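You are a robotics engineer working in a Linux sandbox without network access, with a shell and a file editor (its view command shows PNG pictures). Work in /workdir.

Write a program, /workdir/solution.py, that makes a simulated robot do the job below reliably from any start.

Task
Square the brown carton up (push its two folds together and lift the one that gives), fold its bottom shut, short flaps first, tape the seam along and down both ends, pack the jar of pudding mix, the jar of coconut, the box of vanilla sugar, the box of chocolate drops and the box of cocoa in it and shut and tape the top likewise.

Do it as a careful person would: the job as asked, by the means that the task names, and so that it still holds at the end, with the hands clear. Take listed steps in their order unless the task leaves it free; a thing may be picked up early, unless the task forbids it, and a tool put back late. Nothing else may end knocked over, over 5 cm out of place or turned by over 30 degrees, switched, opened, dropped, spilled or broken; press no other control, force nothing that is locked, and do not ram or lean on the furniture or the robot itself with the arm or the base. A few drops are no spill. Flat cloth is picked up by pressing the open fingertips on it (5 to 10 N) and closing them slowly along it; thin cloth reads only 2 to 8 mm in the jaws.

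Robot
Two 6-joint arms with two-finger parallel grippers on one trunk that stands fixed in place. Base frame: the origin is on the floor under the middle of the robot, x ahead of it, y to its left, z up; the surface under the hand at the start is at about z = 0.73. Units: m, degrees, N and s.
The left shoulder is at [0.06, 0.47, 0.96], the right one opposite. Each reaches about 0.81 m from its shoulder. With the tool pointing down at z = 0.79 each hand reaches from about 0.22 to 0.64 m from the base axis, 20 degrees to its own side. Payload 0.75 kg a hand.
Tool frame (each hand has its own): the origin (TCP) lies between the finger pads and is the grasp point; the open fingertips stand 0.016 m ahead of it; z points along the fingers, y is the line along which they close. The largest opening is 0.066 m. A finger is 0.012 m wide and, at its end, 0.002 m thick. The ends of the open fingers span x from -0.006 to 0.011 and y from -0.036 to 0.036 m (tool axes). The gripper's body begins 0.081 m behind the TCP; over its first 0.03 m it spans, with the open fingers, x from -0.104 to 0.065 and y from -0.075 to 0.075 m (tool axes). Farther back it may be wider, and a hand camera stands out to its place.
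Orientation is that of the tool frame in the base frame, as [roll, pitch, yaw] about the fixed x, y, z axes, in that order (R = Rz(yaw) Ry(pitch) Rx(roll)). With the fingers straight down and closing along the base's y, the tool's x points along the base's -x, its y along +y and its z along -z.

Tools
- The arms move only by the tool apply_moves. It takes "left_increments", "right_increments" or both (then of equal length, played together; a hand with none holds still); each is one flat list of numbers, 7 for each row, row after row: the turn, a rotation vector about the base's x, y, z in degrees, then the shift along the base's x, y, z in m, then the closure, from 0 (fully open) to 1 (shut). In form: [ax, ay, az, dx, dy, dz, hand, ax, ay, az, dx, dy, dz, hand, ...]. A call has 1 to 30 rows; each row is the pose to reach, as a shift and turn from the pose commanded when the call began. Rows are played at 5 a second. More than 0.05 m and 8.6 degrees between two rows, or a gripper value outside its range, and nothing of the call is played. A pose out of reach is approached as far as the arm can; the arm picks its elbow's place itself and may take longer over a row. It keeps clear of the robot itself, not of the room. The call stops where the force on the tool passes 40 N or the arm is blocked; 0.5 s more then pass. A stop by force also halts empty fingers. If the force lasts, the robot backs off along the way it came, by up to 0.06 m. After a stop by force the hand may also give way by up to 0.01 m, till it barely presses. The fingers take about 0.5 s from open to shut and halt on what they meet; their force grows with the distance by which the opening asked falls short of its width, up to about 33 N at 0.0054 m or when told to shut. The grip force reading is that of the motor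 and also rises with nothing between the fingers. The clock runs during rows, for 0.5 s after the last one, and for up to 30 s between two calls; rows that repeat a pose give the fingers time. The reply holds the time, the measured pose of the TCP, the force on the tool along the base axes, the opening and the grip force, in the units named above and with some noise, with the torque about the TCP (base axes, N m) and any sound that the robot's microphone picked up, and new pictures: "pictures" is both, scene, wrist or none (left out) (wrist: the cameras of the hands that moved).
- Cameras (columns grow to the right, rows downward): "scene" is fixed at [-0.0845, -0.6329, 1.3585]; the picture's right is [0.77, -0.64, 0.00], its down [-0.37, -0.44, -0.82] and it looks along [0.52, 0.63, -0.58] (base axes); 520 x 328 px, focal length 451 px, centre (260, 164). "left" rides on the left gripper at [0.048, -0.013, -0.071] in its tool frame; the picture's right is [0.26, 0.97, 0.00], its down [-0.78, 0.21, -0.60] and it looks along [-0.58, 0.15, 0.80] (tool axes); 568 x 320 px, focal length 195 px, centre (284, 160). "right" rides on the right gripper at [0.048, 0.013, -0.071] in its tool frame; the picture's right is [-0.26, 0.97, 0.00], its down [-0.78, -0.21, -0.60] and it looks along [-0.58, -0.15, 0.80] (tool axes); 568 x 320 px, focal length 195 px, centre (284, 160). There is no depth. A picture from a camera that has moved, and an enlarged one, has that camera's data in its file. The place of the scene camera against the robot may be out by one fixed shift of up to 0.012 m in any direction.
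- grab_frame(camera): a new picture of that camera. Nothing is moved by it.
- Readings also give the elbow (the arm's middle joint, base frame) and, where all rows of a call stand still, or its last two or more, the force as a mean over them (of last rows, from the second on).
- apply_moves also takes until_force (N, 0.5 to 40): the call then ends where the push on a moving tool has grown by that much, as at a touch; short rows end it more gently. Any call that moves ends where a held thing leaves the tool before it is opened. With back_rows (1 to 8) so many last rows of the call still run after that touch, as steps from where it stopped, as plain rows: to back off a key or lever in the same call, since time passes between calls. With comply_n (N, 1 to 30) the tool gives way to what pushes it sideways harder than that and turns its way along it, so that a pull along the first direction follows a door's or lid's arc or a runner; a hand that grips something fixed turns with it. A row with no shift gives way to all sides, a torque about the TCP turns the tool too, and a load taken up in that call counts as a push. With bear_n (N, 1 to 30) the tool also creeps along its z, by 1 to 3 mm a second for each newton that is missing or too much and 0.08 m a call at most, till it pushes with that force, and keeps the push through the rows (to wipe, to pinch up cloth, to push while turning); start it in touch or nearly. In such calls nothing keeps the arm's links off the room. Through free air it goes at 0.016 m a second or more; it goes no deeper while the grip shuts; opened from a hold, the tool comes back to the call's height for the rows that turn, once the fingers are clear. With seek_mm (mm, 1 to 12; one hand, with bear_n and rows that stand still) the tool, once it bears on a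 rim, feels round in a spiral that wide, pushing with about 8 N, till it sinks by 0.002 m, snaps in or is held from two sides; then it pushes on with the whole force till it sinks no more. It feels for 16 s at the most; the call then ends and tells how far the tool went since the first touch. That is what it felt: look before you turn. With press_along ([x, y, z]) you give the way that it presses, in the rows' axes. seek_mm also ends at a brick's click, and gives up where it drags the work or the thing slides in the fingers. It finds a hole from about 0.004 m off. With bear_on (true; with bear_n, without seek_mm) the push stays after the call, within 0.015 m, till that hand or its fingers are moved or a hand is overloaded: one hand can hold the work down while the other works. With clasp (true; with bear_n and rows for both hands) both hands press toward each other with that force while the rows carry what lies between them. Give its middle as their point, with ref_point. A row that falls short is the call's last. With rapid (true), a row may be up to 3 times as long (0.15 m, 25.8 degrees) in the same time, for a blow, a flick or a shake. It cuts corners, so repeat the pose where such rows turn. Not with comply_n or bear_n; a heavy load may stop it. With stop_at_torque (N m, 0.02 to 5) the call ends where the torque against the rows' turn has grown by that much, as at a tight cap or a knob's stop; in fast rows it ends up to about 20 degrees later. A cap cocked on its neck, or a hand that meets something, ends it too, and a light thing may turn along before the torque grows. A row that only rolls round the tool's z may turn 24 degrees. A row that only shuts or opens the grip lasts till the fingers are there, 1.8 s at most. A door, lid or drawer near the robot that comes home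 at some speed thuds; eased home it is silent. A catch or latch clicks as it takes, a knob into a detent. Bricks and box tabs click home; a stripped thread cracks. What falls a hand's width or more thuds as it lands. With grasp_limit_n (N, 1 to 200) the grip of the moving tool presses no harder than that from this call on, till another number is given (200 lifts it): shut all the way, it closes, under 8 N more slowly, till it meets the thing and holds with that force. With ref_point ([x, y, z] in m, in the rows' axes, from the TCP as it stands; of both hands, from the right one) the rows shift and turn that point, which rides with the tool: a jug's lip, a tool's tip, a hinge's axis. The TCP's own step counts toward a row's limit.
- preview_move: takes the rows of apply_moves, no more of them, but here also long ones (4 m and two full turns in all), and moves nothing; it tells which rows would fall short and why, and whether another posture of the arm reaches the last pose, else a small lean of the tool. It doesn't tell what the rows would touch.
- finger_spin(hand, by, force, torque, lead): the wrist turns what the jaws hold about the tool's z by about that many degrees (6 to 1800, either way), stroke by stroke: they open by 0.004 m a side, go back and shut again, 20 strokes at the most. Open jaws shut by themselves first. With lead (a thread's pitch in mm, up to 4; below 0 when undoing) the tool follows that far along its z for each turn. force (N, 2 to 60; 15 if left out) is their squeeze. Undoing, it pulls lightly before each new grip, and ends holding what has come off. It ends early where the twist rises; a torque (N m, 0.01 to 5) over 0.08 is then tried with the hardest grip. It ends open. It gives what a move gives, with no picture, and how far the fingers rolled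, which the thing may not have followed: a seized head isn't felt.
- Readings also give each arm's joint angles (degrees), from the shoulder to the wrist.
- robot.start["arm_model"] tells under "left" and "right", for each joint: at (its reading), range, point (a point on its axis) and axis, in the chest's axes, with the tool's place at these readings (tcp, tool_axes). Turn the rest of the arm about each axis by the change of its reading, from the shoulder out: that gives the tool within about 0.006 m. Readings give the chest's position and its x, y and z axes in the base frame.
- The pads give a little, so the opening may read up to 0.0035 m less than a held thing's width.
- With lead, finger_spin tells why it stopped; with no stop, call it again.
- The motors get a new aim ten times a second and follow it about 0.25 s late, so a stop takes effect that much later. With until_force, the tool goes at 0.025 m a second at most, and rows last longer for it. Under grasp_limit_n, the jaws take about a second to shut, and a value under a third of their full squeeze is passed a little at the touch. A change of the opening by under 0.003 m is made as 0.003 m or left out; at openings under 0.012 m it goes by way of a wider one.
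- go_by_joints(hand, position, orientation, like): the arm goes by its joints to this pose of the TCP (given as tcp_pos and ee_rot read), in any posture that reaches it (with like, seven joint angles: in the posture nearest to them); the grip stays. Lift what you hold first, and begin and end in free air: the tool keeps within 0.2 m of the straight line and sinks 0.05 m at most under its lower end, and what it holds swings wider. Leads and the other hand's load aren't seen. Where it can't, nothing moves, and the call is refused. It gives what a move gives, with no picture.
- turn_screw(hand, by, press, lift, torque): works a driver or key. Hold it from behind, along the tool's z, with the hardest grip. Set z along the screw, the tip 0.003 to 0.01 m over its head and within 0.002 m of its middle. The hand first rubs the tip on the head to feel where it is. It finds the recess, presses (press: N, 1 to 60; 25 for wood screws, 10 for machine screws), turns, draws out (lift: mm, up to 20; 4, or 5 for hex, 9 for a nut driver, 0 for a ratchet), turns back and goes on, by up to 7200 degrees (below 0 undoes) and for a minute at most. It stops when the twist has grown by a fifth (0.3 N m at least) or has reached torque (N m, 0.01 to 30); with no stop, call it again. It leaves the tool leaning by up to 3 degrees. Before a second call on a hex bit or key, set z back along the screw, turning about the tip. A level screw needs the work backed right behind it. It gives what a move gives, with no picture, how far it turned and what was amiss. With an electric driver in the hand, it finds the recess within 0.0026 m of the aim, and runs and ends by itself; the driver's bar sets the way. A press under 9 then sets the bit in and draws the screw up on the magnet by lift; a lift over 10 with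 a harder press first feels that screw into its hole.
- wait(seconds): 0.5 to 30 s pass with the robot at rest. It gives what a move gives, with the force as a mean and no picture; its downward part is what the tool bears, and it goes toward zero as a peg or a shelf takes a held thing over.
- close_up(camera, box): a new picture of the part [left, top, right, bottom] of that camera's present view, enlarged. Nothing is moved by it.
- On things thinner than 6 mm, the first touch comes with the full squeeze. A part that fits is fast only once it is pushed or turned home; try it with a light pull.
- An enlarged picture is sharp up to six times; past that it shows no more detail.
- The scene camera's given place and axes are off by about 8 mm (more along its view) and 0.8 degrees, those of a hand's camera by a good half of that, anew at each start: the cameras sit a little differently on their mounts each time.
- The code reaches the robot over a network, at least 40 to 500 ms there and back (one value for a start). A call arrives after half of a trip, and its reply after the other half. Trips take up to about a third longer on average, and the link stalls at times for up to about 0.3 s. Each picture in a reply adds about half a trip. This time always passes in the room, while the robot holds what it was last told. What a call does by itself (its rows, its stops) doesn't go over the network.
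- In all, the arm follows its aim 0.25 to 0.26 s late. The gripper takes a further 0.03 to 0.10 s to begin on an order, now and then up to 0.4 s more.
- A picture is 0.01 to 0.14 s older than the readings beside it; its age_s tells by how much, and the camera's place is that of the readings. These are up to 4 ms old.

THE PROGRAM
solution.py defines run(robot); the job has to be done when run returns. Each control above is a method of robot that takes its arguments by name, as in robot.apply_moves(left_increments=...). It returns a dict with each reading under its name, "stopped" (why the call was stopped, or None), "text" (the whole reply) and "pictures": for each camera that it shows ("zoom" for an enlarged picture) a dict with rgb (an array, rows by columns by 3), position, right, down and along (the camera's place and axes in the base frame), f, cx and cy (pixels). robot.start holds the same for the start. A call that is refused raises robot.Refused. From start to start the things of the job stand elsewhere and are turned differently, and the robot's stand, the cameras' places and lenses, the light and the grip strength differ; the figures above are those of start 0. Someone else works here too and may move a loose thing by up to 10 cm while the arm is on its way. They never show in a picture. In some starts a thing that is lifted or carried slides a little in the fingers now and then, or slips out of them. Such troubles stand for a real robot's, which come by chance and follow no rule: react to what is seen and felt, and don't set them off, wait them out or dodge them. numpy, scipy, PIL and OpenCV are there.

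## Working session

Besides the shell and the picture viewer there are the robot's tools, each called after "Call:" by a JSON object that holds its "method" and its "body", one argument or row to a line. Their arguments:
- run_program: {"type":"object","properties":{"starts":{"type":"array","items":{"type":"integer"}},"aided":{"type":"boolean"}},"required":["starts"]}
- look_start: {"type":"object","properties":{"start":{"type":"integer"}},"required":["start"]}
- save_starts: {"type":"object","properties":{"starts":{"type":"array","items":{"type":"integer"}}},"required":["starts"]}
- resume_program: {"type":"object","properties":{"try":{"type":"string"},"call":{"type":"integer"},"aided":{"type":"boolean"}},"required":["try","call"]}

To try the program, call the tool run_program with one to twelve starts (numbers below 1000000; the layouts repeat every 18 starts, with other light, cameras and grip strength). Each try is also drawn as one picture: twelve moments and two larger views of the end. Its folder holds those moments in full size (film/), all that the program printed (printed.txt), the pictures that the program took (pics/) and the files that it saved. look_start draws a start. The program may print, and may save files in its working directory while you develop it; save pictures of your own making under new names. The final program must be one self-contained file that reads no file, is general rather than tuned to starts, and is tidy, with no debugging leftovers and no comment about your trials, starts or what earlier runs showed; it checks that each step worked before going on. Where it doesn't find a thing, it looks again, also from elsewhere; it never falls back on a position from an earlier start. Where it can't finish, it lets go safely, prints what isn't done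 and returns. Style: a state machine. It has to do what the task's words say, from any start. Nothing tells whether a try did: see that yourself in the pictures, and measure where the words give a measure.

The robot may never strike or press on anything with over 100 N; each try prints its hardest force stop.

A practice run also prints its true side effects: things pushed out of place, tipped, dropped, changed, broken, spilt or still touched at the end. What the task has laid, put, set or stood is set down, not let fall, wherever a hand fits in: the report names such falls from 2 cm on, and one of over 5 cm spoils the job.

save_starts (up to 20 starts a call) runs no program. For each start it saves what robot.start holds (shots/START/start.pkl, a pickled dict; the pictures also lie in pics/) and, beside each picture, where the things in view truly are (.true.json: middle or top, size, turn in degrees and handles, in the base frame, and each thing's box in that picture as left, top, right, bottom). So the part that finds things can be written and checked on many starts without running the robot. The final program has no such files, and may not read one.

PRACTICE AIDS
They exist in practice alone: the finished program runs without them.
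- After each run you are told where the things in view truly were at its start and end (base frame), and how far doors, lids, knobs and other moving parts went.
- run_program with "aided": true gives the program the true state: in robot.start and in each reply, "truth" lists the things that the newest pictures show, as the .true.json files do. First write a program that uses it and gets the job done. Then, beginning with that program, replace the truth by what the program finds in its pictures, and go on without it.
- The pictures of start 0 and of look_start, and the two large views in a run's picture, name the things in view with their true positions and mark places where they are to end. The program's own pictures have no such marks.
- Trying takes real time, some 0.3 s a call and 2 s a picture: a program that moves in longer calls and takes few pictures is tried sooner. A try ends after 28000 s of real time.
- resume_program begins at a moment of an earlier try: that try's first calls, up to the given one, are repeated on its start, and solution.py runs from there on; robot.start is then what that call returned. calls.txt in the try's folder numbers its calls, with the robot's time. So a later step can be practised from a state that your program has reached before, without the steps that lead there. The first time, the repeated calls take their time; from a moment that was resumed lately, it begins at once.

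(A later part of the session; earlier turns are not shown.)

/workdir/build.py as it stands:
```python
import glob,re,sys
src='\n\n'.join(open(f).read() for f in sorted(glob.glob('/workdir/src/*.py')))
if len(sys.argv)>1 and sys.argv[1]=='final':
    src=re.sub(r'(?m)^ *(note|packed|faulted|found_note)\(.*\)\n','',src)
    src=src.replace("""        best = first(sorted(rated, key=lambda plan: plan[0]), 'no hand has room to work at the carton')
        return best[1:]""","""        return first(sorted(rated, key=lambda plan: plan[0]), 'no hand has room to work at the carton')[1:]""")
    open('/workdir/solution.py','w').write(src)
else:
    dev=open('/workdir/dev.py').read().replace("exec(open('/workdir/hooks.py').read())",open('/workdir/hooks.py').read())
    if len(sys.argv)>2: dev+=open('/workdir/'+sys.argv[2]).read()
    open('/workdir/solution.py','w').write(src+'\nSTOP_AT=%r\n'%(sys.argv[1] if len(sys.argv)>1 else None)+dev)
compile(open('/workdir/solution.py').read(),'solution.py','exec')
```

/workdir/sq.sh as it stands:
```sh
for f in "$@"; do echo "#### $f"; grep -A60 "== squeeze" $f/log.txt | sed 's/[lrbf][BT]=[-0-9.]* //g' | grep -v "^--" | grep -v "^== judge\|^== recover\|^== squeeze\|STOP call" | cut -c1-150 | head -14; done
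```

```bash
cd /workdir; sh sq.sh runs/106_*; python build.py final; python t75.py; wc -l solution.py; diff final_096.py solution.py
```

```text
#### runs/106_start25
   felt #222 6.4 | w=39.3 at [ 0.452  0.085 -6.23   0.023] | lag [ 2. -1.  6.] [-3. -2. -3.] F 28 8
   measured #229 lying q 0.74/1 [ 0.442 -0.089] [-6. 40.] err [ 9.3 -2.9 -1. ] w=38.6
   bend #237 123 116.7 | w=125.5 at [ 0.434 -0.086 -5.433  0.06 ] | lag [1. 0. 2.] [1. 4. 8.] F 7 11
   bend #239 125 114.3 | w=127.1 at [ 0.434 -0.086 -5.543  0.073] | lag [ 1. -0.  3.] [1. 3. 8.] F 8 16
   bend #241 127 112.0 | w=129.3 at [ 0.435 -0.086 -5.754  0.764] | lag [3. 2. 3.] [2. 2. 9.] F 8 18
   bend #243 129 109.8 | w=132.0 at [ 0.435 -0.089 -5.714  1.587] | lag [5. 4. 3.] [ 3.  0. 10.] F 8 19
   bend #245 131 106.8 | w=135.0 at [ 0.437 -0.091 -5.553  2.485] | lag [6. 5. 3.] [ 4. -2. 10.] F 10 24
   bend #247 133 106.8 | w=135.0 at [ 0.439 -0.09  -5.537  2.452] | lag [7. 6. 3.] [ 5. -3. 14.] F 11 27
   measured #254 lying q 0.89/1 [ 0.446 -0.091] [-6. 92.] err [11.9 -3.1 -0.8] w=92.2
== END stand call 255 t 483 real 152 cpu 2
unused []
score {'colour'}
undefined set()
2248 solution.py
1759,1760c1759,1760
<         def stop(y, z):
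<             return {LEFT: tips(carton.at(0, y, z), frame(-v * cos(52) - Z * sin(52), v))}
---
>         def stop(y, z, dip=52):
>             return {LEFT: tips(carton.at(0, y, z), frame(-v * cos(dip) - Z * sin(dip), v))}
1768c1768,1770
<             return {**stop(*np.array([0.111, -0.003]) + np.multiply([0.06, 0.04], np.interp(angle, [92, 110], [0, 1]))),
---
>             """The left hand leans away from the rising wall, but holds the fold until that wall is past upright."""
>             return {**stop(*np.array([0.111, -0.003]) + np.multiply([0.06, 0.04], np.interp(angle, [92, 110], [0, 1])),
>                            np.interp(angle, [55, 80, 104, 120], [52, 45, 45, 52])),
1771a1774,1783
>         astray = carton.numbers[1] - self.opening_place[1]
>         if astray > 0.14:  # too far for the right hand, so the left one pushes it back
>             self.stand_by(RIGHT)
>             rig.travel(stop(0.13, 0.06, 72), settle=1)
>             rig.go(stop(0.125, -0.003, 72), step=0.008)
>             over = rig.tip(LEFT)[2] - TABLE + 0.003
>             rig.go(stop(0.12, over, 72), stop(0.17 - astray, over, 72), stop(0.19 - astray, 0.06, 72), step=0.008)
>             carton.numbers[:2] -= v[:2] * (astray - 0.06)
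>             rig.obstacles['carton'] = carton.box()
>             return 'judge_opening'
```

```bash
cd /workdir; cp solution.py final_107.py; grep -n "open(\|pickle\|import \|note(" solution.py | head -20
```

```text
6:import itertools
7:import re
8:from dataclasses import dataclass, replace
9:from functools import cache, cached_property
10:from typing import NamedTuple
12:import cv2
13:import numpy as np
14:from scipy.ndimage import map_coordinates
15:from scipy.spatial.transform import Rotation
```

Call:
{"method": "run_program", "body": {
  "starts": [216,223,225,227,230,232,219,229,218,233,228,217]
}}

```text
start 216: the program ran to its end; ended at 1182 s after 639 calls; force stops 0; side effects: none; picture: runs/107_start216/film.png
truly, at the start (base frame, m): jar of pudding mix middle [0.321, 0.073, 0.763], turned -173.0 degrees; brown carton inside top [0.38, -0.115, 0.808], turned -90.0 degrees; jar of coconut middle [0.484, 0.299, 0.763], turned 58.0 degrees; box of vanilla sugar middle [0.42, 0.051, 0.748], turned 165.0 degrees; box of chocolate drops middle [0.613, 0.134, 0.749], turned -14.0 degrees; box of cocoa middle [0.597, -0.011, 0.761], turned 145.0 degrees; brown carton front bottom flap middle [0.336, -0.115, 0.732], turned to 0.0 degrees (shut 90.0, open 0.0); brown carton back wall middle [0.425, -0.265, 0.741], turned to 178.0 degrees (shut 90.0, open 0.0); brown carton left wall middle [0.425, -0.08, 0.738], turned to 2.0 degrees (shut 90.0, open 0.0); brown carton back bottom flap middle [0.336, -0.265, 0.741], turned to 0.0 degrees (shut 90.0, open 0.0); brown carton left bottom flap middle [0.34, -0.08, 0.738], turned to 0.0 degrees (shut 90.0, open 0.0); brown carton front top flap middle [0.514, -0.115, 0.732],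 turned to 0.0 degrees (shut 90.0, open 0.0); brown carton left top flap middle [0.51, -0.08, 0.738], turned to 0.0 degrees (shut 90.0, open 0.0); brown carton back top flap middle [0.514, -0.265, 0.741], turned to 0.0 degrees (shut 90.0, open 0.0); carton leaflet middle [0.754, -0.19, 0.863], turned -90.0 degrees; red tape gun middle [0.454, -0.531, 0.759], turned 10.0 degrees
truly, at the end (base frame, m): brown carton middle [0.374, -0.201, 0.782], turned 147.0 degrees; red tape gun middle [0.464, -0.532, 0.759], turned 10.0 degrees; brown carton front top flap middle [0.395, -0.169, 0.833], turned to 90.2 degrees (shut 90.0, open 0.0); brown carton left top flap middle [0.474, -0.176, 0.829], turned to 90.0 degrees (shut 90.0, open 0.0); brown carton left wall middle [0.507, -0.196, 0.782], turned to 87.6 degrees (shut 90.0, open 0.0); brown carton right top flap middle [0.352, -0.094, 0.829], turned to 90.0 degrees (shut 90.0, open 0.0); brown carton back top flap middle [0.432, -0.101, 0.833], turned to 90.3 degrees (shut 90.0, open 0.0); brown carton right wall middle [0.319, -0.074, 0.782], turned to 87.6 degrees (shut 90.0, open 0.0); brown carton back wall middle [0.452, -0.069, 0.782], turned to 92.4 degrees (shut 90.0, open 0.0)
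truly, parts that move: brown carton front bottom flap turns from 90 (shut) to 0 (open) degrees: 0 at the start, -2.6 to 90.5 on the way, 90 at the end; brown carton back wall turns from 90 (shut) to 0 (open) degrees: 178 at the start, 45 to 178 on the way, 92.4 at the end; brown carton left wall turns from 90 (shut) to 0 (open) degrees: 2 at the start, 2 to 135 on the way, 87.6 at the end; brown carton back bottom flap turns from 90 (shut) to 0 (open) degrees: 0 at the start, -8.9 to 90.5 on the way, 90 at the end; brown carton left bottom flap turns from 90 (shut) to 0 (open) degrees: 0 at the start, -8 to 132.4 on the way, 89.7 at the end; brown carton front top flap turns from 90 (shut) to 0 (open) degrees: 0 at the start, -76.3 to 90.3 on the way, 90.2 at the end; brown carton left top flap turns from 90 (shut) to 0 (open) degrees: 0 at the start, -5.1 to 110.8 on the way, 90 at the end; brown carton back top flap turns from 90 (shut) to 0 (open) degrees: 0 at the start, -76.8 to 90.6 on the way, 90.3 at the end
clear: the box of cocoa is not in the fingers
clear: the box of cocoa is not in the fingers
clear: the box of cocoa is not in the fingers
clear: the box of cocoa is not in the fingers
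clear: the box of cocoa is not in the fingers
clear: the box of cocoa is not in the fingers
clear: the box of cocoa is not in the fingers
clear: the box of cocoa is not in the fingers
clear: the box of cocoa is not in the fingers
The carton is packed, shut and taped.

start 223: the program ran to its end; ended at 1004 s after 548 calls; force stops 0; side effects: none; picture: runs/107_start223/film.png
truly, at the start (base frame, m): brown carton middle [0.42, -0.304, 0.732], turned -117.0 degrees; jar of pudding mix middle [0.548, 0.126, 0.763], turned -38.0 degrees; brown carton inside top [0.38, -0.284, 0.808], turned -117.0 degrees; jar of coconut middle [0.451, 0.047, 0.763], turned 145.0 degrees; box of vanilla sugar middle [0.618, -0.118, 0.748], turned 135.0 degrees; box of chocolate drops middle [0.367, 0.157, 0.749], turned -112.0 degrees; box of cocoa middle [0.375, -0.092, 0.761], turned -116.0 degrees; brown carton front bottom flap middle [0.34, -0.264, 0.732], turned to 0.0 degrees (shut 90.0, open 0.0); brown carton left bottom flap middle [0.359, -0.235, 0.738], turned to 0.0 degrees (shut 90.0, open 0.0); brown carton back bottom flap middle [0.273, -0.398, 0.741], turned to 0.0 degrees (shut 90.0, open 0.0); brown carton left wall middle [0.435, -0.273, 0.738], turned to 2.0 degrees (shut 90.0, open 0.0); brown carton back wall middle [0.353, -0.438, 0.741], turned to 178.0 degrees (shut 90.0, open 0.0); brown carton left top flap middle [0.511, -0.311, 0.738], turned to 0.0 degrees (shut 90.0, open 0.0); brown carton front top flap middle [0.499, -0.344, 0.732], turned to 0.0 degrees (shut 90.0, open 0.0); brown carton back top flap middle [0.432, -0.478, 0.741], turned to 0.0 degrees (shut 90.0, open 0.0)
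truly, at the end (base frame, m): brown carton middle [0.365, -0.197, 0.782], turned 148.0 degrees; brown carton front top flap middle [0.386, -0.165, 0.833], turned to 90.2 degrees (shut 90.0, open 0.0); brown carton left top flap middle [0.465, -0.171, 0.829], turned to 90.0 degrees (shut 90.0, open 0.0); brown carton left wall middle [0.498, -0.19, 0.782], turned to 87.6 degrees (shut 90.0, open 0.0); brown carton right top flap middle [0.342, -0.09, 0.829], turned to 90.0 degrees (shut 90.0, open 0.0); brown carton back top flap middle [0.422, -0.097, 0.833], turned to 90.3 degrees (shut 90.0, open 0.0); red tape gun middle [0.563, -0.693, 0.759], turned 12.0 degrees; brown carton right wall middle [0.309, -0.071, 0.782], turned to 87.6 degrees (shut 90.0, open 0.0); brown carton back wall middle [0.442, -0.064, 0.782], turned to 92.4 degrees (shut 90.0, open 0.0)
truly, parts that move: brown carton front bottom flap turns from 90 (shut) to 0 (open) degrees: 0 at the start, -2.8 to 90.3 on the way, 90 at the end; brown carton left bottom flap turns from 90 (shut) to 0 (open) degrees: 0 at the start, -8 to 131.7 on the way, 89.7 at the end; brown carton back bottom flap turns from 90 (shut) to 0 (open) degrees: 0 at the start, -9.6 to 90.5 on the way, 90 at the end; brown carton left wall turns from 90 (shut) to 0 (open) degrees: 2 at the start, 2 to 135 on the way, 87.6 at the end; brown carton back wall turns from 90 (shut) to 0 (open) degrees: 178 at the start, 45 to 178 on the way, 92.4 at the end; brown carton left top flap turns from 90 (shut) to 0 (open) degrees: 0 at the start, -5.2 to 109.9 on the way, 90 at the end; brown carton front top flap turns from 90 (shut) to 0 (open) degrees: 0 at the start, -76.8 to 90.3 on the way, 90.2 at the end; brown carton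 back top flap turns from 90 (shut) to 0 (open) degrees: 0 at the start, -78.5 to 90.5 on the way, 90.3 at the end
The carton is packed, shut and taped.

start 225: the program ran to its end; ended at 1381 s after 635 calls; force stops 1, the hardest at 40 N; side effects: none; picture: runs/107_start225/film.png
truly, at the start (base frame, m): brown carton middle [0.487, -0.117, 0.732], turned -103.0 degrees; jar of pudding mix middle [0.441, 0.078, 0.763], turned 50.0 degrees; brown carton inside top [0.444, -0.107, 0.808], turned -103.0 degrees; jar of coconut middle [0.34, 0.119, 0.763], turned -102.0 degrees; box of vanilla sugar middle [0.616, 0.265, 0.748], turned -158.0 degrees; box of chocolate drops middle [0.614, 0.135, 0.749], turned -172.0 degrees; box of cocoa middle [0.508, 0.234, 0.761], turned 6.0 degrees; brown carton left bottom flap middle [0.413, -0.063, 0.738], turned to 0.0 degrees (shut 90.0, open 0.0); brown carton back bottom flap middle [0.366, -0.242, 0.741], turned to 0.0 degrees (shut 90.0, open 0.0); brown carton front bottom flap middle [0.401, -0.096, 0.732], turned to 0.0 degrees (shut 90.0, open 0.0); brown carton left wall middle [0.496, -0.083, 0.738], turned to 2.0 degrees (shut 90.0, open 0.0); brown carton back wall middle [0.453, -0.263, 0.741], turned to 178.0 degrees (shut 90.0, open 0.0); brown carton left top flap middle [0.578, -0.103, 0.738], turned to 0.0 degrees (shut 90.0, open 0.0); brown carton front top flap middle [0.574, -0.138, 0.732], turned to 0.0 degrees (shut 90.0, open 0.0)
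truly, at the end (base frame, m): brown carton middle [0.37, -0.196, 0.782], turned 149.0 degrees; red tape gun middle [0.451, -0.499, 0.759], turned 15.0 degrees; brown carton front top flap middle [0.39, -0.164, 0.833], turned to 90.2 degrees (shut 90.0, open 0.0); brown carton left top flap middle [0.471, -0.169, 0.829], turned to 90.0 degrees (shut 90.0, open 0.0); brown carton left wall middle [0.504, -0.188, 0.782], turned to 88.5 degrees (shut 90.0, open 0.0); brown carton right top flap middle [0.346, -0.091, 0.829], turned to 90.0 degrees (shut 90.0, open 0.0); brown carton back top flap middle [0.427, -0.096, 0.833], turned to 90.3 degrees (shut 90.0, open 0.0); brown carton right wall middle [0.313, -0.072, 0.782], turned to 88.5 degrees (shut 90.0, open 0.0); brown carton back wall middle [0.447, -0.063, 0.782], turned to 91.5 degrees (shut 90.0, open 0.0)
truly, parts that move: brown carton left bottom flap turns from 90 (shut) to 0 (open) degrees: 0 at the start, -6.5 to 132.2 on the way, 89.7 at the end; brown carton back bottom flap turns from 90 (shut) to 0 (open) degrees: 0 at the start, -8.4 to 90.7 on the way, 90 at the end; brown carton front bottom flap turns from 90 (shut) to 0 (open) degrees: 0 at the start, -2.8 to 90.3 on the way, 90 at the end; brown carton left wall turns from 90 (shut) to 0 (open) degrees: 2 at the start, 2 to 135 on the way, 88.5 at the end; brown carton back wall turns from 90 (shut) to 0 (open) degrees: 178 at the start, 45 to 178 on the way, 91.5 at the end; brown carton left top flap turns from 90 (shut) to 0 (open) degrees: 0 at the start, -5.2 to 110.1 on the way, 90 at the end; brown carton front top flap turns from 90 (shut) to 0 (open) degrees: 0 at the start, -75.8 to 90.3 on the way, 90.2 at the end; brown carton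 back top flap turns from 90 (shut) to 0 (open) degrees: 0 at the start, -78 to 90.5 on the way, 90.3 at the end
clear: stopped in row 5 (left hand): the held thing left the tool; the commanded pose is now the measured one
pry: stopped in row 26 (left hand): the force on the tool passed its limit at 40 N (the readings are from after the stop); the commanded pose is now the measured one
pack: stopped in row 1 (left hand): the held thing left the tool; the commanded pose is now the measured one
The carton is packed, shut and taped.

start 227: the program ran to its end; ended at 1124 s after 520 calls; force stops 0; side effects: none; picture: runs/107_start227/film.png
truly, at the start (base frame, m): brown carton middle [0.473, -0.099, 0.732], turned -80.0 degrees; jar of pudding mix middle [0.426, 0.075, 0.763], turned 3.0 degrees; brown carton inside top [0.429, -0.106, 0.808], turned -80.0 degrees; jar of coconut middle [0.547, 0.086, 0.763], turned -21.0 degrees; box of vanilla sugar middle [0.337, 0.169, 0.748], turned 10.0 degrees; box of chocolate drops middle [0.513, 0.186, 0.749], turned -19.0 degrees; box of cocoa middle [0.358, 0.283, 0.761], turned -49.0 degrees; brown carton left bottom flap middle [0.383, -0.078, 0.738], turned to 0.0 degrees (shut 90.0, open 0.0); brown carton front bottom flap middle [0.385, -0.114, 0.732], turned to 0.0 degrees (shut 90.0, open 0.0); brown carton left wall middle [0.467, -0.064, 0.738], turned to 2.0 degrees (shut 90.0, open 0.0); brown carton back bottom flap middle [0.41, -0.261, 0.741], turned to 0.0 degrees (shut 90.0, open 0.0); brown carton back wall middle [0.497, -0.247, 0.741], turned to 178.0 degrees (shut 90.0, open 0.0); brown carton left top flap middle [0.551, -0.05, 0.738], turned to 0.0 degrees (shut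 90.0, open 0.0); brown carton front top flap middle [0.56, -0.084, 0.732], turned to 0.0 degrees (shut 90.0, open 0.0); brown carton back top flap middle [0.585, -0.232, 0.741], turned to 0.0 degrees (shut 90.0, open 0.0)
truly, at the end (base frame, m): brown carton middle [0.378, -0.201, 0.782], turned 149.0 degrees; red tape gun middle [0.457, -0.533, 0.759], turned 10.0 degrees; brown carton front top flap middle [0.398, -0.168, 0.833], turned to 90.2 degrees (shut 90.0, open 0.0); brown carton left top flap middle [0.479, -0.173, 0.829], turned to 90.0 degrees (shut 90.0, open 0.0); brown carton left wall middle [0.512, -0.193, 0.782], turned to 88.6 degrees (shut 90.0, open 0.0); brown carton right top flap middle [0.354, -0.095, 0.829], turned to 90.0 degrees (shut 90.0, open 0.0); brown carton back top flap middle [0.435, -0.1, 0.833], turned to 90.3 degrees (shut 90.0, open 0.0); brown carton right wall middle [0.321, -0.076, 0.782], turned to 88.6 degrees (shut 90.0, open 0.0); brown carton back wall middle [0.455, -0.068, 0.782], turned to 91.4 degrees (shut 90.0, open 0.0)
truly, parts that move: brown carton left bottom flap turns from 90 (shut) to 0 (open) degrees: 0 at the start, -7.4 to 131.9 on the way, 89.7 at the end; brown carton front bottom flap turns from 90 (shut) to 0 (open) degrees: 0 at the start, -4.4 to 90.3 on the way, 90 at the end; brown carton left wall turns from 90 (shut) to 0 (open) degrees: 2 at the start, 2 to 135 on the way, 88.6 at the end; brown carton back bottom flap turns from 90 (shut) to 0 (open) degrees: 0 at the start, -8.8 to 90.6 on the way, 90 at the end; brown carton back wall turns from 90 (shut) to 0 (open) degrees: 178 at the start, 45 to 178 on the way, 91.4 at the end; brown carton left top flap turns from 90 (shut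) to 0 (open) degrees: 0 at the start, -5.2 to 110.2 on the way, 90 at the end; brown carton front top flap turns from 90 (shut) to 0 (open) degrees: 0 at the start, -76.6 to 90.3 on the way, 90.2 at the end; brown carton back top flap turns from 90 (shut) to 0 (open) degrees: 0 at the start, -77.1 to 90.4 on the way, 90.3 at the end
The carton is packed, shut and taped.

start 230: the program ran to its end; ended at 1041 s after 586 calls; force stops 0; side effects: none; picture: runs/107_start230/film.png
truly, at the start (base frame, m): brown carton middle [0.375, -0.265, 0.732], turned -90.0 degrees; jar of pudding mix middle [0.285, -0.05, 0.763], turned -92.0 degrees; brown carton inside top [0.33, -0.265, 0.808], turned -90.0 degrees; jar of coconut middle [0.34, 0.114, 0.763], turned 56.0 degrees; box of vanilla sugar middle [0.369, -0.027, 0.748], turned 87.0 degrees; box of chocolate drops middle [0.535, -0.139, 0.749], turned -98.0 degrees; box of cocoa middle [0.517, 0.082, 0.761], turned 113.0 degrees; brown carton back wall middle [0.375, -0.415, 0.741], turned to 178.0 degrees (shut 90.0, open 0.0); brown carton back top flap middle [0.464, -0.415, 0.741], turned to 0.0 degrees (shut 90.0, open 0.0); brown carton back bottom flap middle [0.286, -0.415, 0.741], turned to 0.0 degrees (shut 90.0, open 0.0); brown carton front top flap middle [0.464, -0.265, 0.732], turned to 0.0 degrees (shut 90.0, open 0.0); brown carton left wall middle [0.375, -0.23, 0.738], turned to 2.0 degrees (shut 90.0, open 0.0); brown carton front bottom flap middle [0.286, -0.265, 0.732], turned to 0.0 degrees (shut 90.0, open 0.0); brown carton left top flap middle [0.46, -0.23, 0.738], turned to 0.0 degrees (shut 90.0, open 0.0); red tape gun middle [0.404, -0.681, 0.759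], turned 10.0 degrees; brown carton left bottom flap middle [0.29, -0.23, 0.738], turned to 0.0 degrees (shut 90.0, open 0.0)
truly, at the end (base frame, m): brown carton middle [0.371, -0.202, 0.782], turned 147.0 degrees; brown carton front top flap middle [0.392, -0.17, 0.833], turned to 90.2 degrees (shut 90.0, open 0.0); brown carton left top flap middle [0.473, -0.178, 0.829], turned to 90.0 degrees (shut 90.0, open 0.0); red tape gun middle [0.409, -0.683, 0.759], turned 9.0 degrees; brown carton left wall middle [0.505, -0.198, 0.782], turned to 88.5 degrees (shut 90.0, open 0.0); brown carton right top flap middle [0.35, -0.095, 0.829], turned to 90.0 degrees (shut 90.0, open 0.0); brown carton back top flap middle [0.431, -0.103, 0.833], turned to 90.3 degrees (shut 90.0, open 0.0); carton leaflet middle [0.704, -0.34, 0.863], turned -90.0 degrees; brown carton right wall middle [0.318, -0.075, 0.782], turned to 88.5 degrees (shut 90.0, open 0.0); brown carton back wall middle [0.452, -0.071, 0.782], turned to 91.5 degrees (shut 90.0, open 0.0)
truly, parts that move: brown carton back wall turns from 90 (shut) to 0 (open) degrees: 178 at the start, 45 to 178 on the way, 91.5 at the end; brown carton back top flap turns from 90 (shut) to 0 (open) degrees: 0 at the start, -75.4 to 90.3 on the way, 90.3 at the end; brown carton back bottom flap turns from 90 (shut) to 0 (open) degrees: 0 at the start, -7.3 to 90.7 on the way, 90 at the end; brown carton front top flap turns from 90 (shut) to 0 (open) degrees: 0 at the start, -74.5 to 90.3 on the way, 90.2 at the end; brown carton left wall turns from 90 (shut) to 0 (open) degrees: 2 at the start, 2 to 135 on the way, 88.5 at the end; brown carton front bottom flap turns from 90 (shut) to 0 (open) degrees: 0 at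 the start, -2.2 to 90.3 on the way, 90 at the end; brown carton left top flap turns from 90 (shut) to 0 (open) degrees: 0 at the start, -5.1 to 109.7 on the way, 90 at the end; brown carton left bottom flap turns from 90 (shut) to 0 (open) degrees: 0 at the start, -7 to 132.2 on the way, 89.7 at the end
pack: stopped in row 5 (left hand): the held thing left the tool; the commanded pose is now the measured one
The carton is packed, shut and taped.

start 232: the program ran to its end; ended at 969 s after 527 calls; force stops 0; side effects: none; picture: runs/107_start232/film.png
truly, at the start (base frame, m): brown carton middle [0.367, -0.149, 0.732], turned -74.0 degrees; jar of pudding mix middle [0.379, 0.284, 0.763], turned 124.0 degrees; brown carton inside top [0.324, -0.161, 0.808], turned -74.0 degrees; jar of coconut middle [0.593, 0.089, 0.763], turned 61.0 degrees; box of vanilla sugar middle [0.339, 0.138, 0.748], turned -152.0 degrees; box of chocolate drops middle [0.44, 0.167, 0.749], turned 174.0 degrees; box of cocoa middle [0.463, 0.086, 0.761], turned 128.0 degrees; brown carton left wall middle [0.358, -0.115, 0.738], turned to 2.0 degrees (shut 90.0, open 0.0); brown carton left bottom flap middle [0.276, -0.138, 0.738], turned to 0.0 degrees (shut 90.0, open 0.0); brown carton front bottom flap middle [0.282, -0.173, 0.732], turned to 0.0 degrees (shut 90.0, open 0.0); brown carton left top flap middle [0.44, -0.093, 0.738], turned to 0.0 degrees (shut 90.0, open 0.0); brown carton back wall middle [0.407, -0.294, 0.741], turned to 178.0 degrees (shut 90.0, open 0.0); brown carton front top flap middle [0.453, -0.125, 0.732], turned to 0.0 degrees (shut 90.0, open 0.0); brown carton back bottom flap middle [0.322, -0.317, 0.741], turned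 to 0.0 degrees (shut 90.0, open 0.0); brown carton back top flap middle [0.493, -0.27, 0.741], turned to 0.0 degrees (shut 90.0, open 0.0)
truly, at the end (base frame, m): brown carton middle [0.365, -0.203, 0.782], turned 146.0 degrees; brown carton front top flap middle [0.386, -0.171, 0.833], turned to 90.2 degrees (shut 90.0, open 0.0); brown carton left top flap middle [0.466, -0.18, 0.829], turned to 90.0 degrees (shut 90.0, open 0.0); red tape gun middle [0.561, -0.537, 0.759], turned 3.0 degrees; brown carton left wall middle [0.498, -0.2, 0.782], turned to 87.6 degrees (shut 90.0, open 0.0); brown carton right top flap middle [0.345, -0.095, 0.829], turned to 90.0 degrees (shut 90.0, open 0.0); brown carton back top flap middle [0.424, -0.104, 0.833], turned to 90.3 degrees (shut 90.0, open 0.0); brown carton right wall middle [0.313, -0.075, 0.782], turned to 87.6 degrees (shut 90.0, open 0.0); brown carton back wall middle [0.446, -0.072, 0.782], turned to 92.4 degrees (shut 90.0, open 0.0)
truly, parts that move: brown carton left wall turns from 90 (shut) to 0 (open) degrees: 2 at the start, 2 to 135 on the way, 87.6 at the end; brown carton left bottom flap turns from 90 (shut) to 0 (open) degrees: 0 at the start, -7.3 to 132.3 on the way, 89.7 at the end; brown carton front bottom flap turns from 90 (shut) to 0 (open) degrees: 0 at the start, -3.7 to 90.3 on the way, 90 at the end; brown carton left top flap turns from 90 (shut) to 0 (open) degrees: 0 at the start, -4.9 to 111.4 on the way, 90 at the end; brown carton back wall turns from 90 (shut) to 0 (open) degrees: 178 at the start, 45 to 178 on the way, 92.4 at the end; brown carton front top flap turns from 90 (shut) to 0 (open) degrees: 0 at the start, -75.9 to 90.3 on the way, 90.2 at the end; brown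 carton back bottom flap turns from 90 (shut) to 0 (open) degrees: 0 at the start, -7.1 to 90.6 on the way, 90 at the end; brown carton back top flap turns from 90 (shut) to 0 (open) degrees: 0 at the start, -76.1 to 90.5 on the way, 90.3 at the end
The carton is packed, shut and taped.

start 219: the program ran to its end; ended at 1110 s after 547 calls; force stops 0; side effects: none; picture: runs/107_start219/film.png
truly, at the start (base frame, m): jar of pudding mix middle [0.489, 0.02, 0.763], turned -91.0 degrees; brown carton inside top [0.25, -0.155, 0.808], turned -88.0 degrees; jar of coconut middle [0.369, 0.117, 0.763], turned -114.0 degrees; box of vanilla sugar middle [0.352, 0.02, 0.748], turned -91.0 degrees; box of chocolate drops middle [0.548, 0.14, 0.749], turned 109.0 degrees; box of cocoa middle [0.339, 0.208, 0.761], turned -154.0 degrees; brown carton back top flap middle [0.389, -0.299, 0.741], turned to 0.0 degrees (shut 90.0, open 0.0); brown carton front top flap middle [0.383, -0.149, 0.732], turned to 0.0 degrees (shut 90.0, open 0.0); brown carton back wall middle [0.3, -0.303, 0.741], turned to 178.0 degrees (shut 90.0, open 0.0); brown carton left top flap middle [0.378, -0.114, 0.738], turned to 0.0 degrees (shut 90.0, open 0.0); brown carton left wall middle [0.293, -0.118, 0.738], turned to 2.0 degrees (shut 90.0, open 0.0); brown carton back bottom flap middle [0.212, -0.306, 0.741], turned to 0.0 degrees (shut 90.0, open 0.0); brown carton front bottom flap middle [0.205, -0.157, 0.732], turned to 0.0 degrees (shut 90.0, open 0.0); brown carton left bottom flap middle [0.208, -0.121, 0.738], turned to 0.0 degrees (shut 90.0, open 0.0); carton leaflet middle [0.637, -0.24, 0.863], turned -91.0 degrees; red tape gun middle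 [0.466, -0.576, 0.759], turned -8.0 degrees
truly, at the end (base frame, m): brown carton middle [0.368, -0.195, 0.782], turned 148.0 degrees; red tape gun middle [0.471, -0.578, 0.759], turned -9.0 degrees; brown carton front top flap middle [0.388, -0.162, 0.833], turned to 90.2 degrees (shut 90.0, open 0.0); brown carton left top flap middle [0.468, -0.168, 0.829], turned to 90.0 degrees (shut 90.0, open 0.0); brown carton left wall middle [0.501, -0.187, 0.782], turned to 87.6 degrees (shut 90.0, open 0.0); brown carton right top flap middle [0.344, -0.088, 0.829], turned to 90.0 degrees (shut 90.0, open 0.0); brown carton back top flap middle [0.424, -0.094, 0.833], turned to 90.3 degrees (shut 90.0, open 0.0); carton leaflet middle [0.638, -0.24, 0.863], turned -91.0 degrees; brown carton right wall middle [0.311, -0.069, 0.782], turned to 87.6 degrees (shut 90.0, open 0.0); brown carton back wall middle [0.444, -0.061, 0.782], turned to 92.4 degrees (shut 90.0, open 0.0)
truly, parts that move: brown carton back top flap turns from 90 (shut) to 0 (open) degrees: 0 at the start, -72.8 to 90.6 on the way, 90.3 at the end; brown carton front top flap turns from 90 (shut) to 0 (open) degrees: 0 at the start, -78.3 to 90.3 on the way, 90.2 at the end; brown carton back wall turns from 90 (shut) to 0 (open) degrees: 178 at the start, 45 to 178 on the way, 92.4 at the end; brown carton left top flap turns from 90 (shut) to 0 (open) degrees: 0 at the start, -4.5 to 110.7 on the way, 90 at the end; brown carton left wall turns from 90 (shut) to 0 (open) degrees: 2 at the start, 2 to 135 on the way, 87.6 at the end; brown carton back bottom flap turns from 90 (shut) to 0 (open) degrees: 0 at the start, -8.5 to 90.5 on the way, 90 at the end; brown carton front bottom flap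 turns from 90 (shut) to 0 (open) degrees: 0 at the start, -3.4 to 90.3 on the way, 90 at the end; brown carton left bottom flap turns from 90 (shut) to 0 (open) degrees: 0 at the start, -7.6 to 132.4 on the way, 89.7 at the end
The carton is packed, shut and taped.

start 229: the program ran to its end; ended at 1300 s after 578 calls; force stops 0; side effects: none; picture: runs/107_start229/film.png
truly, at the start (base frame, m): brown carton middle [0.357, -0.221, 0.732], turned -65.0 degrees; jar of pudding mix middle [0.447, 0.21, 0.763], turned 8.0 degrees; brown carton inside top [0.316, -0.24, 0.808], turned -65.0 degrees; jar of coconut middle [0.365, 0.203, 0.763], turned 172.0 degrees; box of vanilla sugar middle [0.324, -0.023, 0.748], turned 168.0 degrees; box of chocolate drops middle [0.446, 0.015, 0.749], turned 99.0 degrees; box of cocoa middle [0.564, 0.204, 0.761], turned -123.0 degrees; brown carton left wall middle [0.342, -0.189, 0.738], turned to 2.0 degrees (shut 90.0, open 0.0); brown carton back wall middle [0.42, -0.357, 0.741], turned to 178.0 degrees (shut 90.0, open 0.0); brown carton left bottom flap middle [0.265, -0.225, 0.738], turned to 0.0 degrees (shut 90.0, open 0.0); brown carton front bottom flap middle [0.276, -0.259, 0.732], turned to 0.0 degrees (shut 90.0, open 0.0); brown carton left top flap middle [0.419, -0.154, 0.738], turned to 0.0 degrees (shut 90.0, open 0.0); brown carton back bottom flap middle [0.339, -0.395, 0.741], turned to 0.0 degrees (shut 90.0, open 0.0); brown carton front top flap middle [0.437, -0.184, 0.732], turned to 0.0 degrees (shut 90.0, open 0.0); brown carton back top flap middle [0.501, -0.32, 0.741], turned to 0.0 degrees (shut 90.0, open 0.0)
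truly, at the end (base frame, m): brown carton middle [0.367, -0.196, 0.782], turned 147.0 degrees; brown carton front top flap middle [0.388, -0.164, 0.833], turned to 90.2 degrees (shut 90.0, open 0.0); red tape gun middle [0.453, -0.649, 0.759], turned -2.0 degrees; brown carton left top flap middle [0.468, -0.171, 0.829], turned to 90.0 degrees (shut 90.0, open 0.0); brown carton left wall middle [0.501, -0.191, 0.782], turned to 87.6 degrees (shut 90.0, open 0.0); brown carton right top flap middle [0.345, -0.089, 0.829], turned to 90.0 degrees (shut 90.0, open 0.0); brown carton back top flap middle [0.425, -0.096, 0.833], turned to 90.3 degrees (shut 90.0, open 0.0); brown carton right wall middle [0.313, -0.069, 0.782], turned to 87.6 degrees (shut 90.0, open 0.0); brown carton back wall middle [0.446, -0.064, 0.782], turned to 92.4 degrees (shut 90.0, open 0.0)
truly, parts that move: brown carton left wall turns from 90 (shut) to 0 (open) degrees: 2 at the start, 2 to 135 on the way, 87.6 at the end; brown carton back wall turns from 90 (shut) to 0 (open) degrees: 178 at the start, 45 to 178 on the way, 92.4 at the end; brown carton left bottom flap turns from 90 (shut) to 0 (open) degrees: 0 at the start, -7.6 to 132 on the way, 89.7 at the end; brown carton front bottom flap turns from 90 (shut) to 0 (open) degrees: 0 at the start, -3.7 to 90.5 on the way, 90 at the end; brown carton left top flap turns from 90 (shut) to 0 (open) degrees: 0 at the start, -5 to 110.4 on the way, 90 at the end; brown carton back bottom flap turns from 90 (shut) to 0 (open) degrees: 0 at the start, -8.9 to 90.5 on the way, 90 at the end; brown carton front top flap turns from 90 (shut) to 0 (open) degrees: 0 at the start, -75.7 to 90.3 on the way, 90.2 at the end; brown carton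 back top flap turns from 90 (shut) to 0 (open) degrees: 0 at the start, -77.8 to 90.6 on the way, 90.3 at the end
pack: stopped in row 8 (left hand): the held thing left the tool; the commanded pose is now the measured one
The carton is packed, shut and taped.

start 218: the program ran to its end; ended at 1119 s after 539 calls; force stops 0; side effects: none; picture: runs/107_start218/film.png
truly, at the start (base frame, m): brown carton middle [0.475, -0.065, 0.732], turned -90.0 degrees; jar of pudding mix middle [0.364, 0.154, 0.763], turned 10.0 degrees; brown carton inside top [0.43, -0.065, 0.808], turned -90.0 degrees; jar of coconut middle [0.508, 0.354, 0.763], turned 98.0 degrees; box of vanilla sugar middle [0.673, 0.207, 0.748], turned -110.0 degrees; box of chocolate drops middle [0.559, 0.189, 0.749], turned 48.0 degrees; box of cocoa middle [0.37, 0.32, 0.761], turned -13.0 degrees; brown carton left bottom flap middle [0.39, -0.03, 0.738], turned to 0.0 degrees (shut 90.0, open 0.0); brown carton front bottom flap middle [0.386, -0.065, 0.732], turned to 0.0 degrees (shut 90.0, open 0.0); brown carton back bottom flap middle [0.386, -0.215, 0.741], turned to 0.0 degrees (shut 90.0, open 0.0); brown carton left wall middle [0.475, -0.03, 0.738], turned to 2.0 degrees (shut 90.0, open 0.0); brown carton back wall middle [0.475, -0.215, 0.741], turned to 178.0 degrees (shut 90.0, open 0.0); brown carton left top flap middle [0.56, -0.03, 0.738], turned to 0.0 degrees (shut 90.0, open 0.0); brown carton front top flap middle [0.564, -0.065, 0.732], turned to 0.0 degrees (shut 90.0, open 0.0)
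truly, at the end (base frame, m): brown carton middle [0.382, -0.2, 0.782], turned 148.0 degrees; red tape gun middle [0.51, -0.483, 0.759], turned 9.0 degrees; brown carton front top flap middle [0.403, -0.167, 0.833], turned to 90.2 degrees (shut 90.0, open 0.0); brown carton left top flap middle [0.483, -0.174, 0.829], turned to 90.0 degrees (shut 90.0, open 0.0); brown carton left wall middle [0.516, -0.193, 0.782], turned to 87.8 degrees (shut 90.0, open 0.0); brown carton right top flap middle [0.36, -0.093, 0.829], turned to 90.0 degrees (shut 90.0, open 0.0); brown carton back top flap middle [0.439, -0.099, 0.833], turned to 90.3 degrees (shut 90.0, open 0.0); brown carton right wall middle [0.327, -0.074, 0.782], turned to 87.8 degrees (shut 90.0, open 0.0); brown carton back wall middle [0.46, -0.067, 0.782], turned to 92.2 degrees (shut 90.0, open 0.0)
truly, parts that move: brown carton left bottom flap turns from 90 (shut) to 0 (open) degrees: 0 at the start, -9.1 to 131.8 on the way, 89.7 at the end; brown carton front bottom flap turns from 90 (shut) to 0 (open) degrees: 0 at the start, -5.2 to 90.3 on the way, 90 at the end; brown carton back bottom flap turns from 90 (shut) to 0 (open) degrees: 0 at the start, -7.8 to 90.6 on the way, 90 at the end; brown carton left wall turns from 90 (shut) to 0 (open) degrees: 2 at the start, 2 to 135 on the way, 87.8 at the end; brown carton back wall turns from 90 (shut) to 0 (open) degrees: 178 at the start, 45 to 178 on the way, 92.2 at the end; brown carton left top flap turns from 90 (shut) to 0 (open) degrees: 0 at the start, -5.1 to 110.5 on the way, 90 at the end; brown carton front top flap turns from 90 (shut) to 0 (open) degrees: 0 at the start, -76.6 to 90.3 on the way, 90.2 at the end; brown carton back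 top flap turns from 90 (shut) to 0 (open) degrees: 0 at the start, -77.7 to 90.4 on the way, 90.3 at the end
clear: stopped in row 5 (left hand): the held thing left the tool; the commanded pose is now the measured one
The carton is packed, shut and taped.

start 233: the program ran to its end; ended at 1102 s after 586 calls; force stops 0; side effects: none; picture: runs/107_start233/film.png
truly, at the start (base frame, m): brown carton middle [0.354, -0.101, 0.732], turned -69.0 degrees; jar of pudding mix middle [0.527, 0.218, 0.763], turned -101.0 degrees; brown carton inside top [0.313, -0.117, 0.808], turned -69.0 degrees; jar of coconut middle [0.375, 0.29, 0.763], turned 97.0 degrees; box of vanilla sugar middle [0.503, 0.121, 0.748], turned 121.0 degrees; box of chocolate drops middle [0.394, 0.097, 0.749], turned -15.0 degrees; box of cocoa middle [0.32, 0.208, 0.761], turned 119.0 degrees; brown carton left wall middle [0.342, -0.068, 0.738], turned to 2.0 degrees (shut 90.0, open 0.0); brown carton left bottom flap middle [0.262, -0.098, 0.738], turned to 0.0 degrees (shut 90.0, open 0.0); brown carton front bottom flap middle [0.271, -0.133, 0.732], turned to 0.0 degrees (shut 90.0, open 0.0); brown carton left top flap middle [0.421, -0.037, 0.738], turned to 0.0 degrees (shut 90.0, open 0.0); brown carton front top flap middle [0.437, -0.069, 0.732], turned to 0.0 degrees (shut 90.0, open 0.0); brown carton back wall middle [0.408, -0.241, 0.741], turned to 178.0 degrees (shut 90.0, open 0.0); brown carton back bottom flap middle [0.325, -0.272, 0.741], turned to 0.0 degrees (shut 90.0, open 0.0); brown carton back top flap middle [0.491, -0.209, 0.741], turned to 0.0 degrees (shut 90.0, open 0.0)
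truly, at the end (base frame, m): brown carton middle [0.378, -0.198, 0.782], turned 148.0 degrees; red tape gun middle [0.479, -0.58, 0.759], turned 6.0 degrees; brown carton front top flap middle [0.398, -0.165, 0.833], turned to 90.2 degrees (shut 90.0, open 0.0); brown carton left wall middle [0.511, -0.19, 0.782], turned to 87.7 degrees (shut 90.0, open 0.0); brown carton right top flap middle [0.355, -0.091, 0.829], turned to 90.0 degrees (shut 90.0, open 0.0); brown carton back top flap middle [0.435, -0.097, 0.833], turned to 90.3 degrees (shut 90.0, open 0.0); brown carton right wall middle [0.322, -0.071, 0.782], turned to 87.7 degrees (shut 90.0, open 0.0); brown carton back wall middle [0.455, -0.064, 0.782], turned to 92.3 degrees (shut 90.0, open 0.0)
truly, parts that move: brown carton left wall turns from 90 (shut) to 0 (open) degrees: 2 at the start, 2 to 135 on the way, 87.7 at the end; brown carton left bottom flap turns from 90 (shut) to 0 (open) degrees: 0 at the start, -8.1 to 132 on the way, 89.7 at the end; brown carton front bottom flap turns from 90 (shut) to 0 (open) degrees: 0 at the start, -4.6 to 90.3 on the way, 90 at the end; brown carton left top flap turns from 90 (shut) to 0 (open) degrees: 0 at the start, -4.7 to 110.7 on the way, 90 at the end; brown carton front top flap turns from 90 (shut) to 0 (open) degrees: 0 at the start, -74.5 to 90.3 on the way, 90.2 at the end; brown carton back wall turns from 90 (shut) to 0 (open) degrees: 178 at the start, 45 to 178 on the way, 92.3 at the end; brown carton back bottom flap turns from 90 (shut) to 0 (open) degrees: 0 at the start, -8.4 to 90.7 on the way, 90 at the end; brown carton back top flap turns from 90 (shut) to 0 (open) degrees: 0 at the start, -77 to 90.5 on the way, 90.3 at the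 end
tape: the tape has not taken everywhere
The carton is packed, shut and taped.

start 228: the program ran to its end; ended at 1243 s after 524 calls; force stops 0; side effects: none; picture: runs/107_start228/film.png
truly, at the start (base frame, m): jar of pudding mix middle [0.446, 0.033, 0.763], turned -50.0 degrees; brown carton inside top [0.355, -0.201, 0.808], turned -103.0 degrees; jar of coconut middle [0.326, 0.256, 0.763], turned 143.0 degrees; box of vanilla sugar middle [0.569, -0.057, 0.748], turned -37.0 degrees; box of chocolate drops middle [0.565, 0.143, 0.749], turned 172.0 degrees; box of cocoa middle [0.326, 0.155, 0.761], turned 54.0 degrees; brown carton left bottom flap middle [0.323, -0.158, 0.738], turned to 0.0 degrees (shut 90.0, open 0.0); brown carton front bottom flap middle [0.312, -0.191, 0.732], turned to 0.0 degrees (shut 90.0, open 0.0); brown carton left wall middle [0.406, -0.176, 0.738], turned to 2.0 degrees (shut 90.0, open 0.0); brown carton back bottom flap middle [0.279, -0.338, 0.741], turned to 0.0 degrees (shut 90.0, open 0.0); brown carton left top flap middle [0.489, -0.195, 0.738], turned to 0.0 degrees (shut 90.0, open 0.0); brown carton back wall middle [0.366, -0.357, 0.741], turned to 178.0 degrees (shut 90.0, open 0.0); brown carton front top flap middle [0.485, -0.23, 0.732], turned to 0.0 degrees (shut 90.0, open 0.0); brown carton back top flap middle [0.453, -0.376, 0.741], turned to 0.0 degrees (shut 90.0, open 0.0)
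truly, at the end (base frame, m): brown carton middle [0.375, -0.192, 0.782], turned 146.0 degrees; brown carton front top flap middle [0.397, -0.16, 0.833], turned to 90.2 degrees (shut 90.0, open 0.0); brown carton left top flap middle [0.476, -0.169, 0.829], turned to 90.0 degrees (shut 90.0, open 0.0); red tape gun middle [0.5, -0.616, 0.759], turned 17.0 degrees; brown carton left wall middle [0.509, -0.189, 0.782], turned to 87.8 degrees (shut 90.0, open 0.0); brown carton right top flap middle [0.355, -0.085, 0.829], turned to 90.0 degrees (shut 90.0, open 0.0); brown carton back top flap middle [0.435, -0.093, 0.833], turned to 90.3 degrees (shut 90.0, open 0.0); brown carton right wall middle [0.323, -0.065, 0.782], turned to 87.8 degrees (shut 90.0, open 0.0); brown carton back wall middle [0.456, -0.061, 0.782], turned to 92.2 degrees (shut 90.0, open 0.0)
truly, parts that move: brown carton left bottom flap turns from 90 (shut) to 0 (open) degrees: 0 at the start, -7.9 to 131.9 on the way, 89.7 at the end; brown carton front bottom flap turns from 90 (shut) to 0 (open) degrees: 0 at the start, -5.1 to 90.3 on the way, 90 at the end; brown carton left wall turns from 90 (shut) to 0 (open) degrees: 2 at the start, 2 to 135 on the way, 87.8 at the end; brown carton back bottom flap turns from 90 (shut) to 0 (open) degrees: 0 at the start, -8.5 to 90.7 on the way, 90 at the end; brown carton left top flap turns from 90 (shut) to 0 (open) degrees: 0 at the start, -5.2 to 110.3 on the way, 90 at the end; brown carton back wall turns from 90 (shut) to 0 (open) degrees: 178 at the start, 45 to 178 on the way, 92.2 at the end; brown carton front top flap turns from 90 (shut) to 0 (open) degrees: 0 at the start, -73 to 90.3 on the way, 90.2 at the end; brown carton back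 top flap turns from 90 (shut) to 0 (open) degrees: 0 at the start, -76.5 to 90.4 on the way, 90.3 at the end
The carton is packed, shut and taped.

start 217: the program ran to its end; ended at 1266 s after 663 calls; force stops 0; side effects: none; picture: runs/107_start217/film.png
truly, at the start (base frame, m): jar of pudding mix middle [0.57, 0.091, 0.763], turned -45.0 degrees; brown carton inside top [0.305, -0.232, 0.808], turned -76.0 degrees; jar of coconut middle [0.331, 0.013, 0.763], turned 103.0 degrees; box of vanilla sugar middle [0.553, -0.076, 0.748], turned 114.0 degrees; box of chocolate drops middle [0.441, 0.024, 0.749], turned -95.0 degrees; box of cocoa middle [0.309, 0.091, 0.761], turned -104.0 degrees; brown carton back wall middle [0.385, -0.367, 0.741], turned to 178.0 degrees (shut 90.0, open 0.0); brown carton back top flap middle [0.471, -0.345, 0.741], turned to 0.0 degrees (shut 90.0, open 0.0); brown carton back bottom flap middle [0.299, -0.389, 0.741], turned to 0.0 degrees (shut 90.0, open 0.0); brown carton front top flap middle [0.434, -0.199, 0.732], turned to 0.0 degrees (shut 90.0, open 0.0); brown carton left wall middle [0.339, -0.187, 0.738], turned to 2.0 degrees (shut 90.0, open 0.0); brown carton left top flap middle [0.421, -0.166, 0.738], turned to 0.0 degrees (shut 90.0, open 0.0); brown carton front bottom flap middle [0.262, -0.243, 0.732], turned to 0.0 degrees (shut 90.0, open 0.0); brown carton left bottom flap middle [0.257, -0.208, 0.738], turned to 0.0 degrees (shut 90.0, open 0.0); carton leaflet middle [0.728, -0.344, 0.863], turned -97.0 degrees; red tape gun middle [0.408, -0.64, 0.759], turned -5.0 degrees
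truly, at the end (base frame, m): brown carton middle [0.374, -0.197, 0.782], turned 146.0 degrees; brown carton front top flap middle [0.395, -0.165, 0.833], turned to 90.2 degrees (shut 90.0, open 0.0); red tape gun middle [0.412, -0.641, 0.759], turned -1.0 degrees; brown carton left top flap middle [0.474, -0.173, 0.829], turned to 90.0 degrees (shut 90.0, open 0.0); brown carton left wall middle [0.507, -0.193, 0.782], turned to 87.6 degrees (shut 90.0, open 0.0); brown carton right top flap middle [0.353, -0.09, 0.829], turned to 90.0 degrees (shut 90.0, open 0.0); brown carton back top flap middle [0.432, -0.098, 0.833], turned to 90.3 degrees (shut 90.0, open 0.0); brown carton right wall middle [0.32, -0.07, 0.782], turned to 87.6 degrees (shut 90.0, open 0.0); carton leaflet middle [0.728, -0.344, 0.863], turned -97.0 degrees; brown carton back wall middle [0.453, -0.066, 0.782], turned to 92.4 degrees (shut 90.0, open 0.0)
truly, parts that move: brown carton back wall turns from 90 (shut) to 0 (open) degrees: 178 at the start, 45 to 178 on the way, 92.4 at the end; brown carton back top flap turns from 90 (shut) to 0 (open) degrees: 0 at the start, -76.4 to 90.6 on the way, 90.3 at the end; brown carton back bottom flap turns from 90 (shut) to 0 (open) degrees: 0 at the start, -8 to 90.5 on the way, 90 at the end; brown carton front top flap turns from 90 (shut) to 0 (open) degrees: 0 at the start, -73.2 to 90.3 on the way, 90.2 at the end; brown carton left wall turns from 90 (shut) to 0 (open) degrees: 2 at the start, 2 to 135 on the way, 87.6 at the end; brown carton left top flap turns from 90 (shut) to 0 (open) degrees: 0 at the start, -5.3 to 111.5 on the way, 90 at the end; brown carton front bottom flap turns from 90 (shut) to 0 (open) degrees: 0 at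 the start, -3.1 to 90.4 on the way, 90 at the end; brown carton left bottom flap turns from 90 (shut) to 0 (open) degrees: 0 at the start, -7.5 to 132.4 on the way, 89.7 at the end
tape: the tape has not taken everywhere
pack: the box of cocoa does not go down
The carton is packed, shut and taped.
```

```bash
cd /workdir; cat > ends.py <<'E'
import cv2,glob,sys,numpy as np
ims=[]
for d in sorted(glob.glob('runs/%s_start*'%sys.argv[1])):
    i=cv2.imread(sorted(glob.glob(d+'/film/*'))[-1])
    i=cv2.resize((255*(i/255.)**0.7).astype(np.uint8),(320,200),interpolation=cv2.INTER_AREA)
    cv2.putText(i,d[-3:],(5,190),0,0.6,(0,255,0),2); ims.append(i)
while len(ims)%4: ims.append(ims[0]*0)
cv2.imwrite('e.png',np.vstack([np.hstack(ims[i:i+4]) for i in range(0,len(ims),4)]))
E
python ends.py 107; grep -n go_by runs/107_start216/calls.txt | awk '{print $1,$2}' | tr '\n' ';' | cut -c1-500; echo; ls runs/107_start216/pics/*.png | sed 's/.*\///' | awk -F_ '$1>55 && $1<260' | tr '\n' ' '
```

```text
1:1 0.8;2:2 1.8;98:98 181.4;99:99 182.4;110:110 196.8;111:111 197.8;122:122 211.7;123:123 212.6;134:134 226.9;135:135 227.8;145:145 240.8;146:146 241.8;157:157 255.8;158:158 256.8;169:169 271.0;170:170 272.0;181:181 285.9;182:182 286.8;193:193 305.7;194:194 306.7;

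057_left.png 060_left.png 063_left.png 079_left.png 094_left.png 111_right.png 125_right.png 138_right.png 151_right.png 163_right.png 177_right.png 190_right.png 203_right.png 216_right.png 229_right.png 245_left.png 
```

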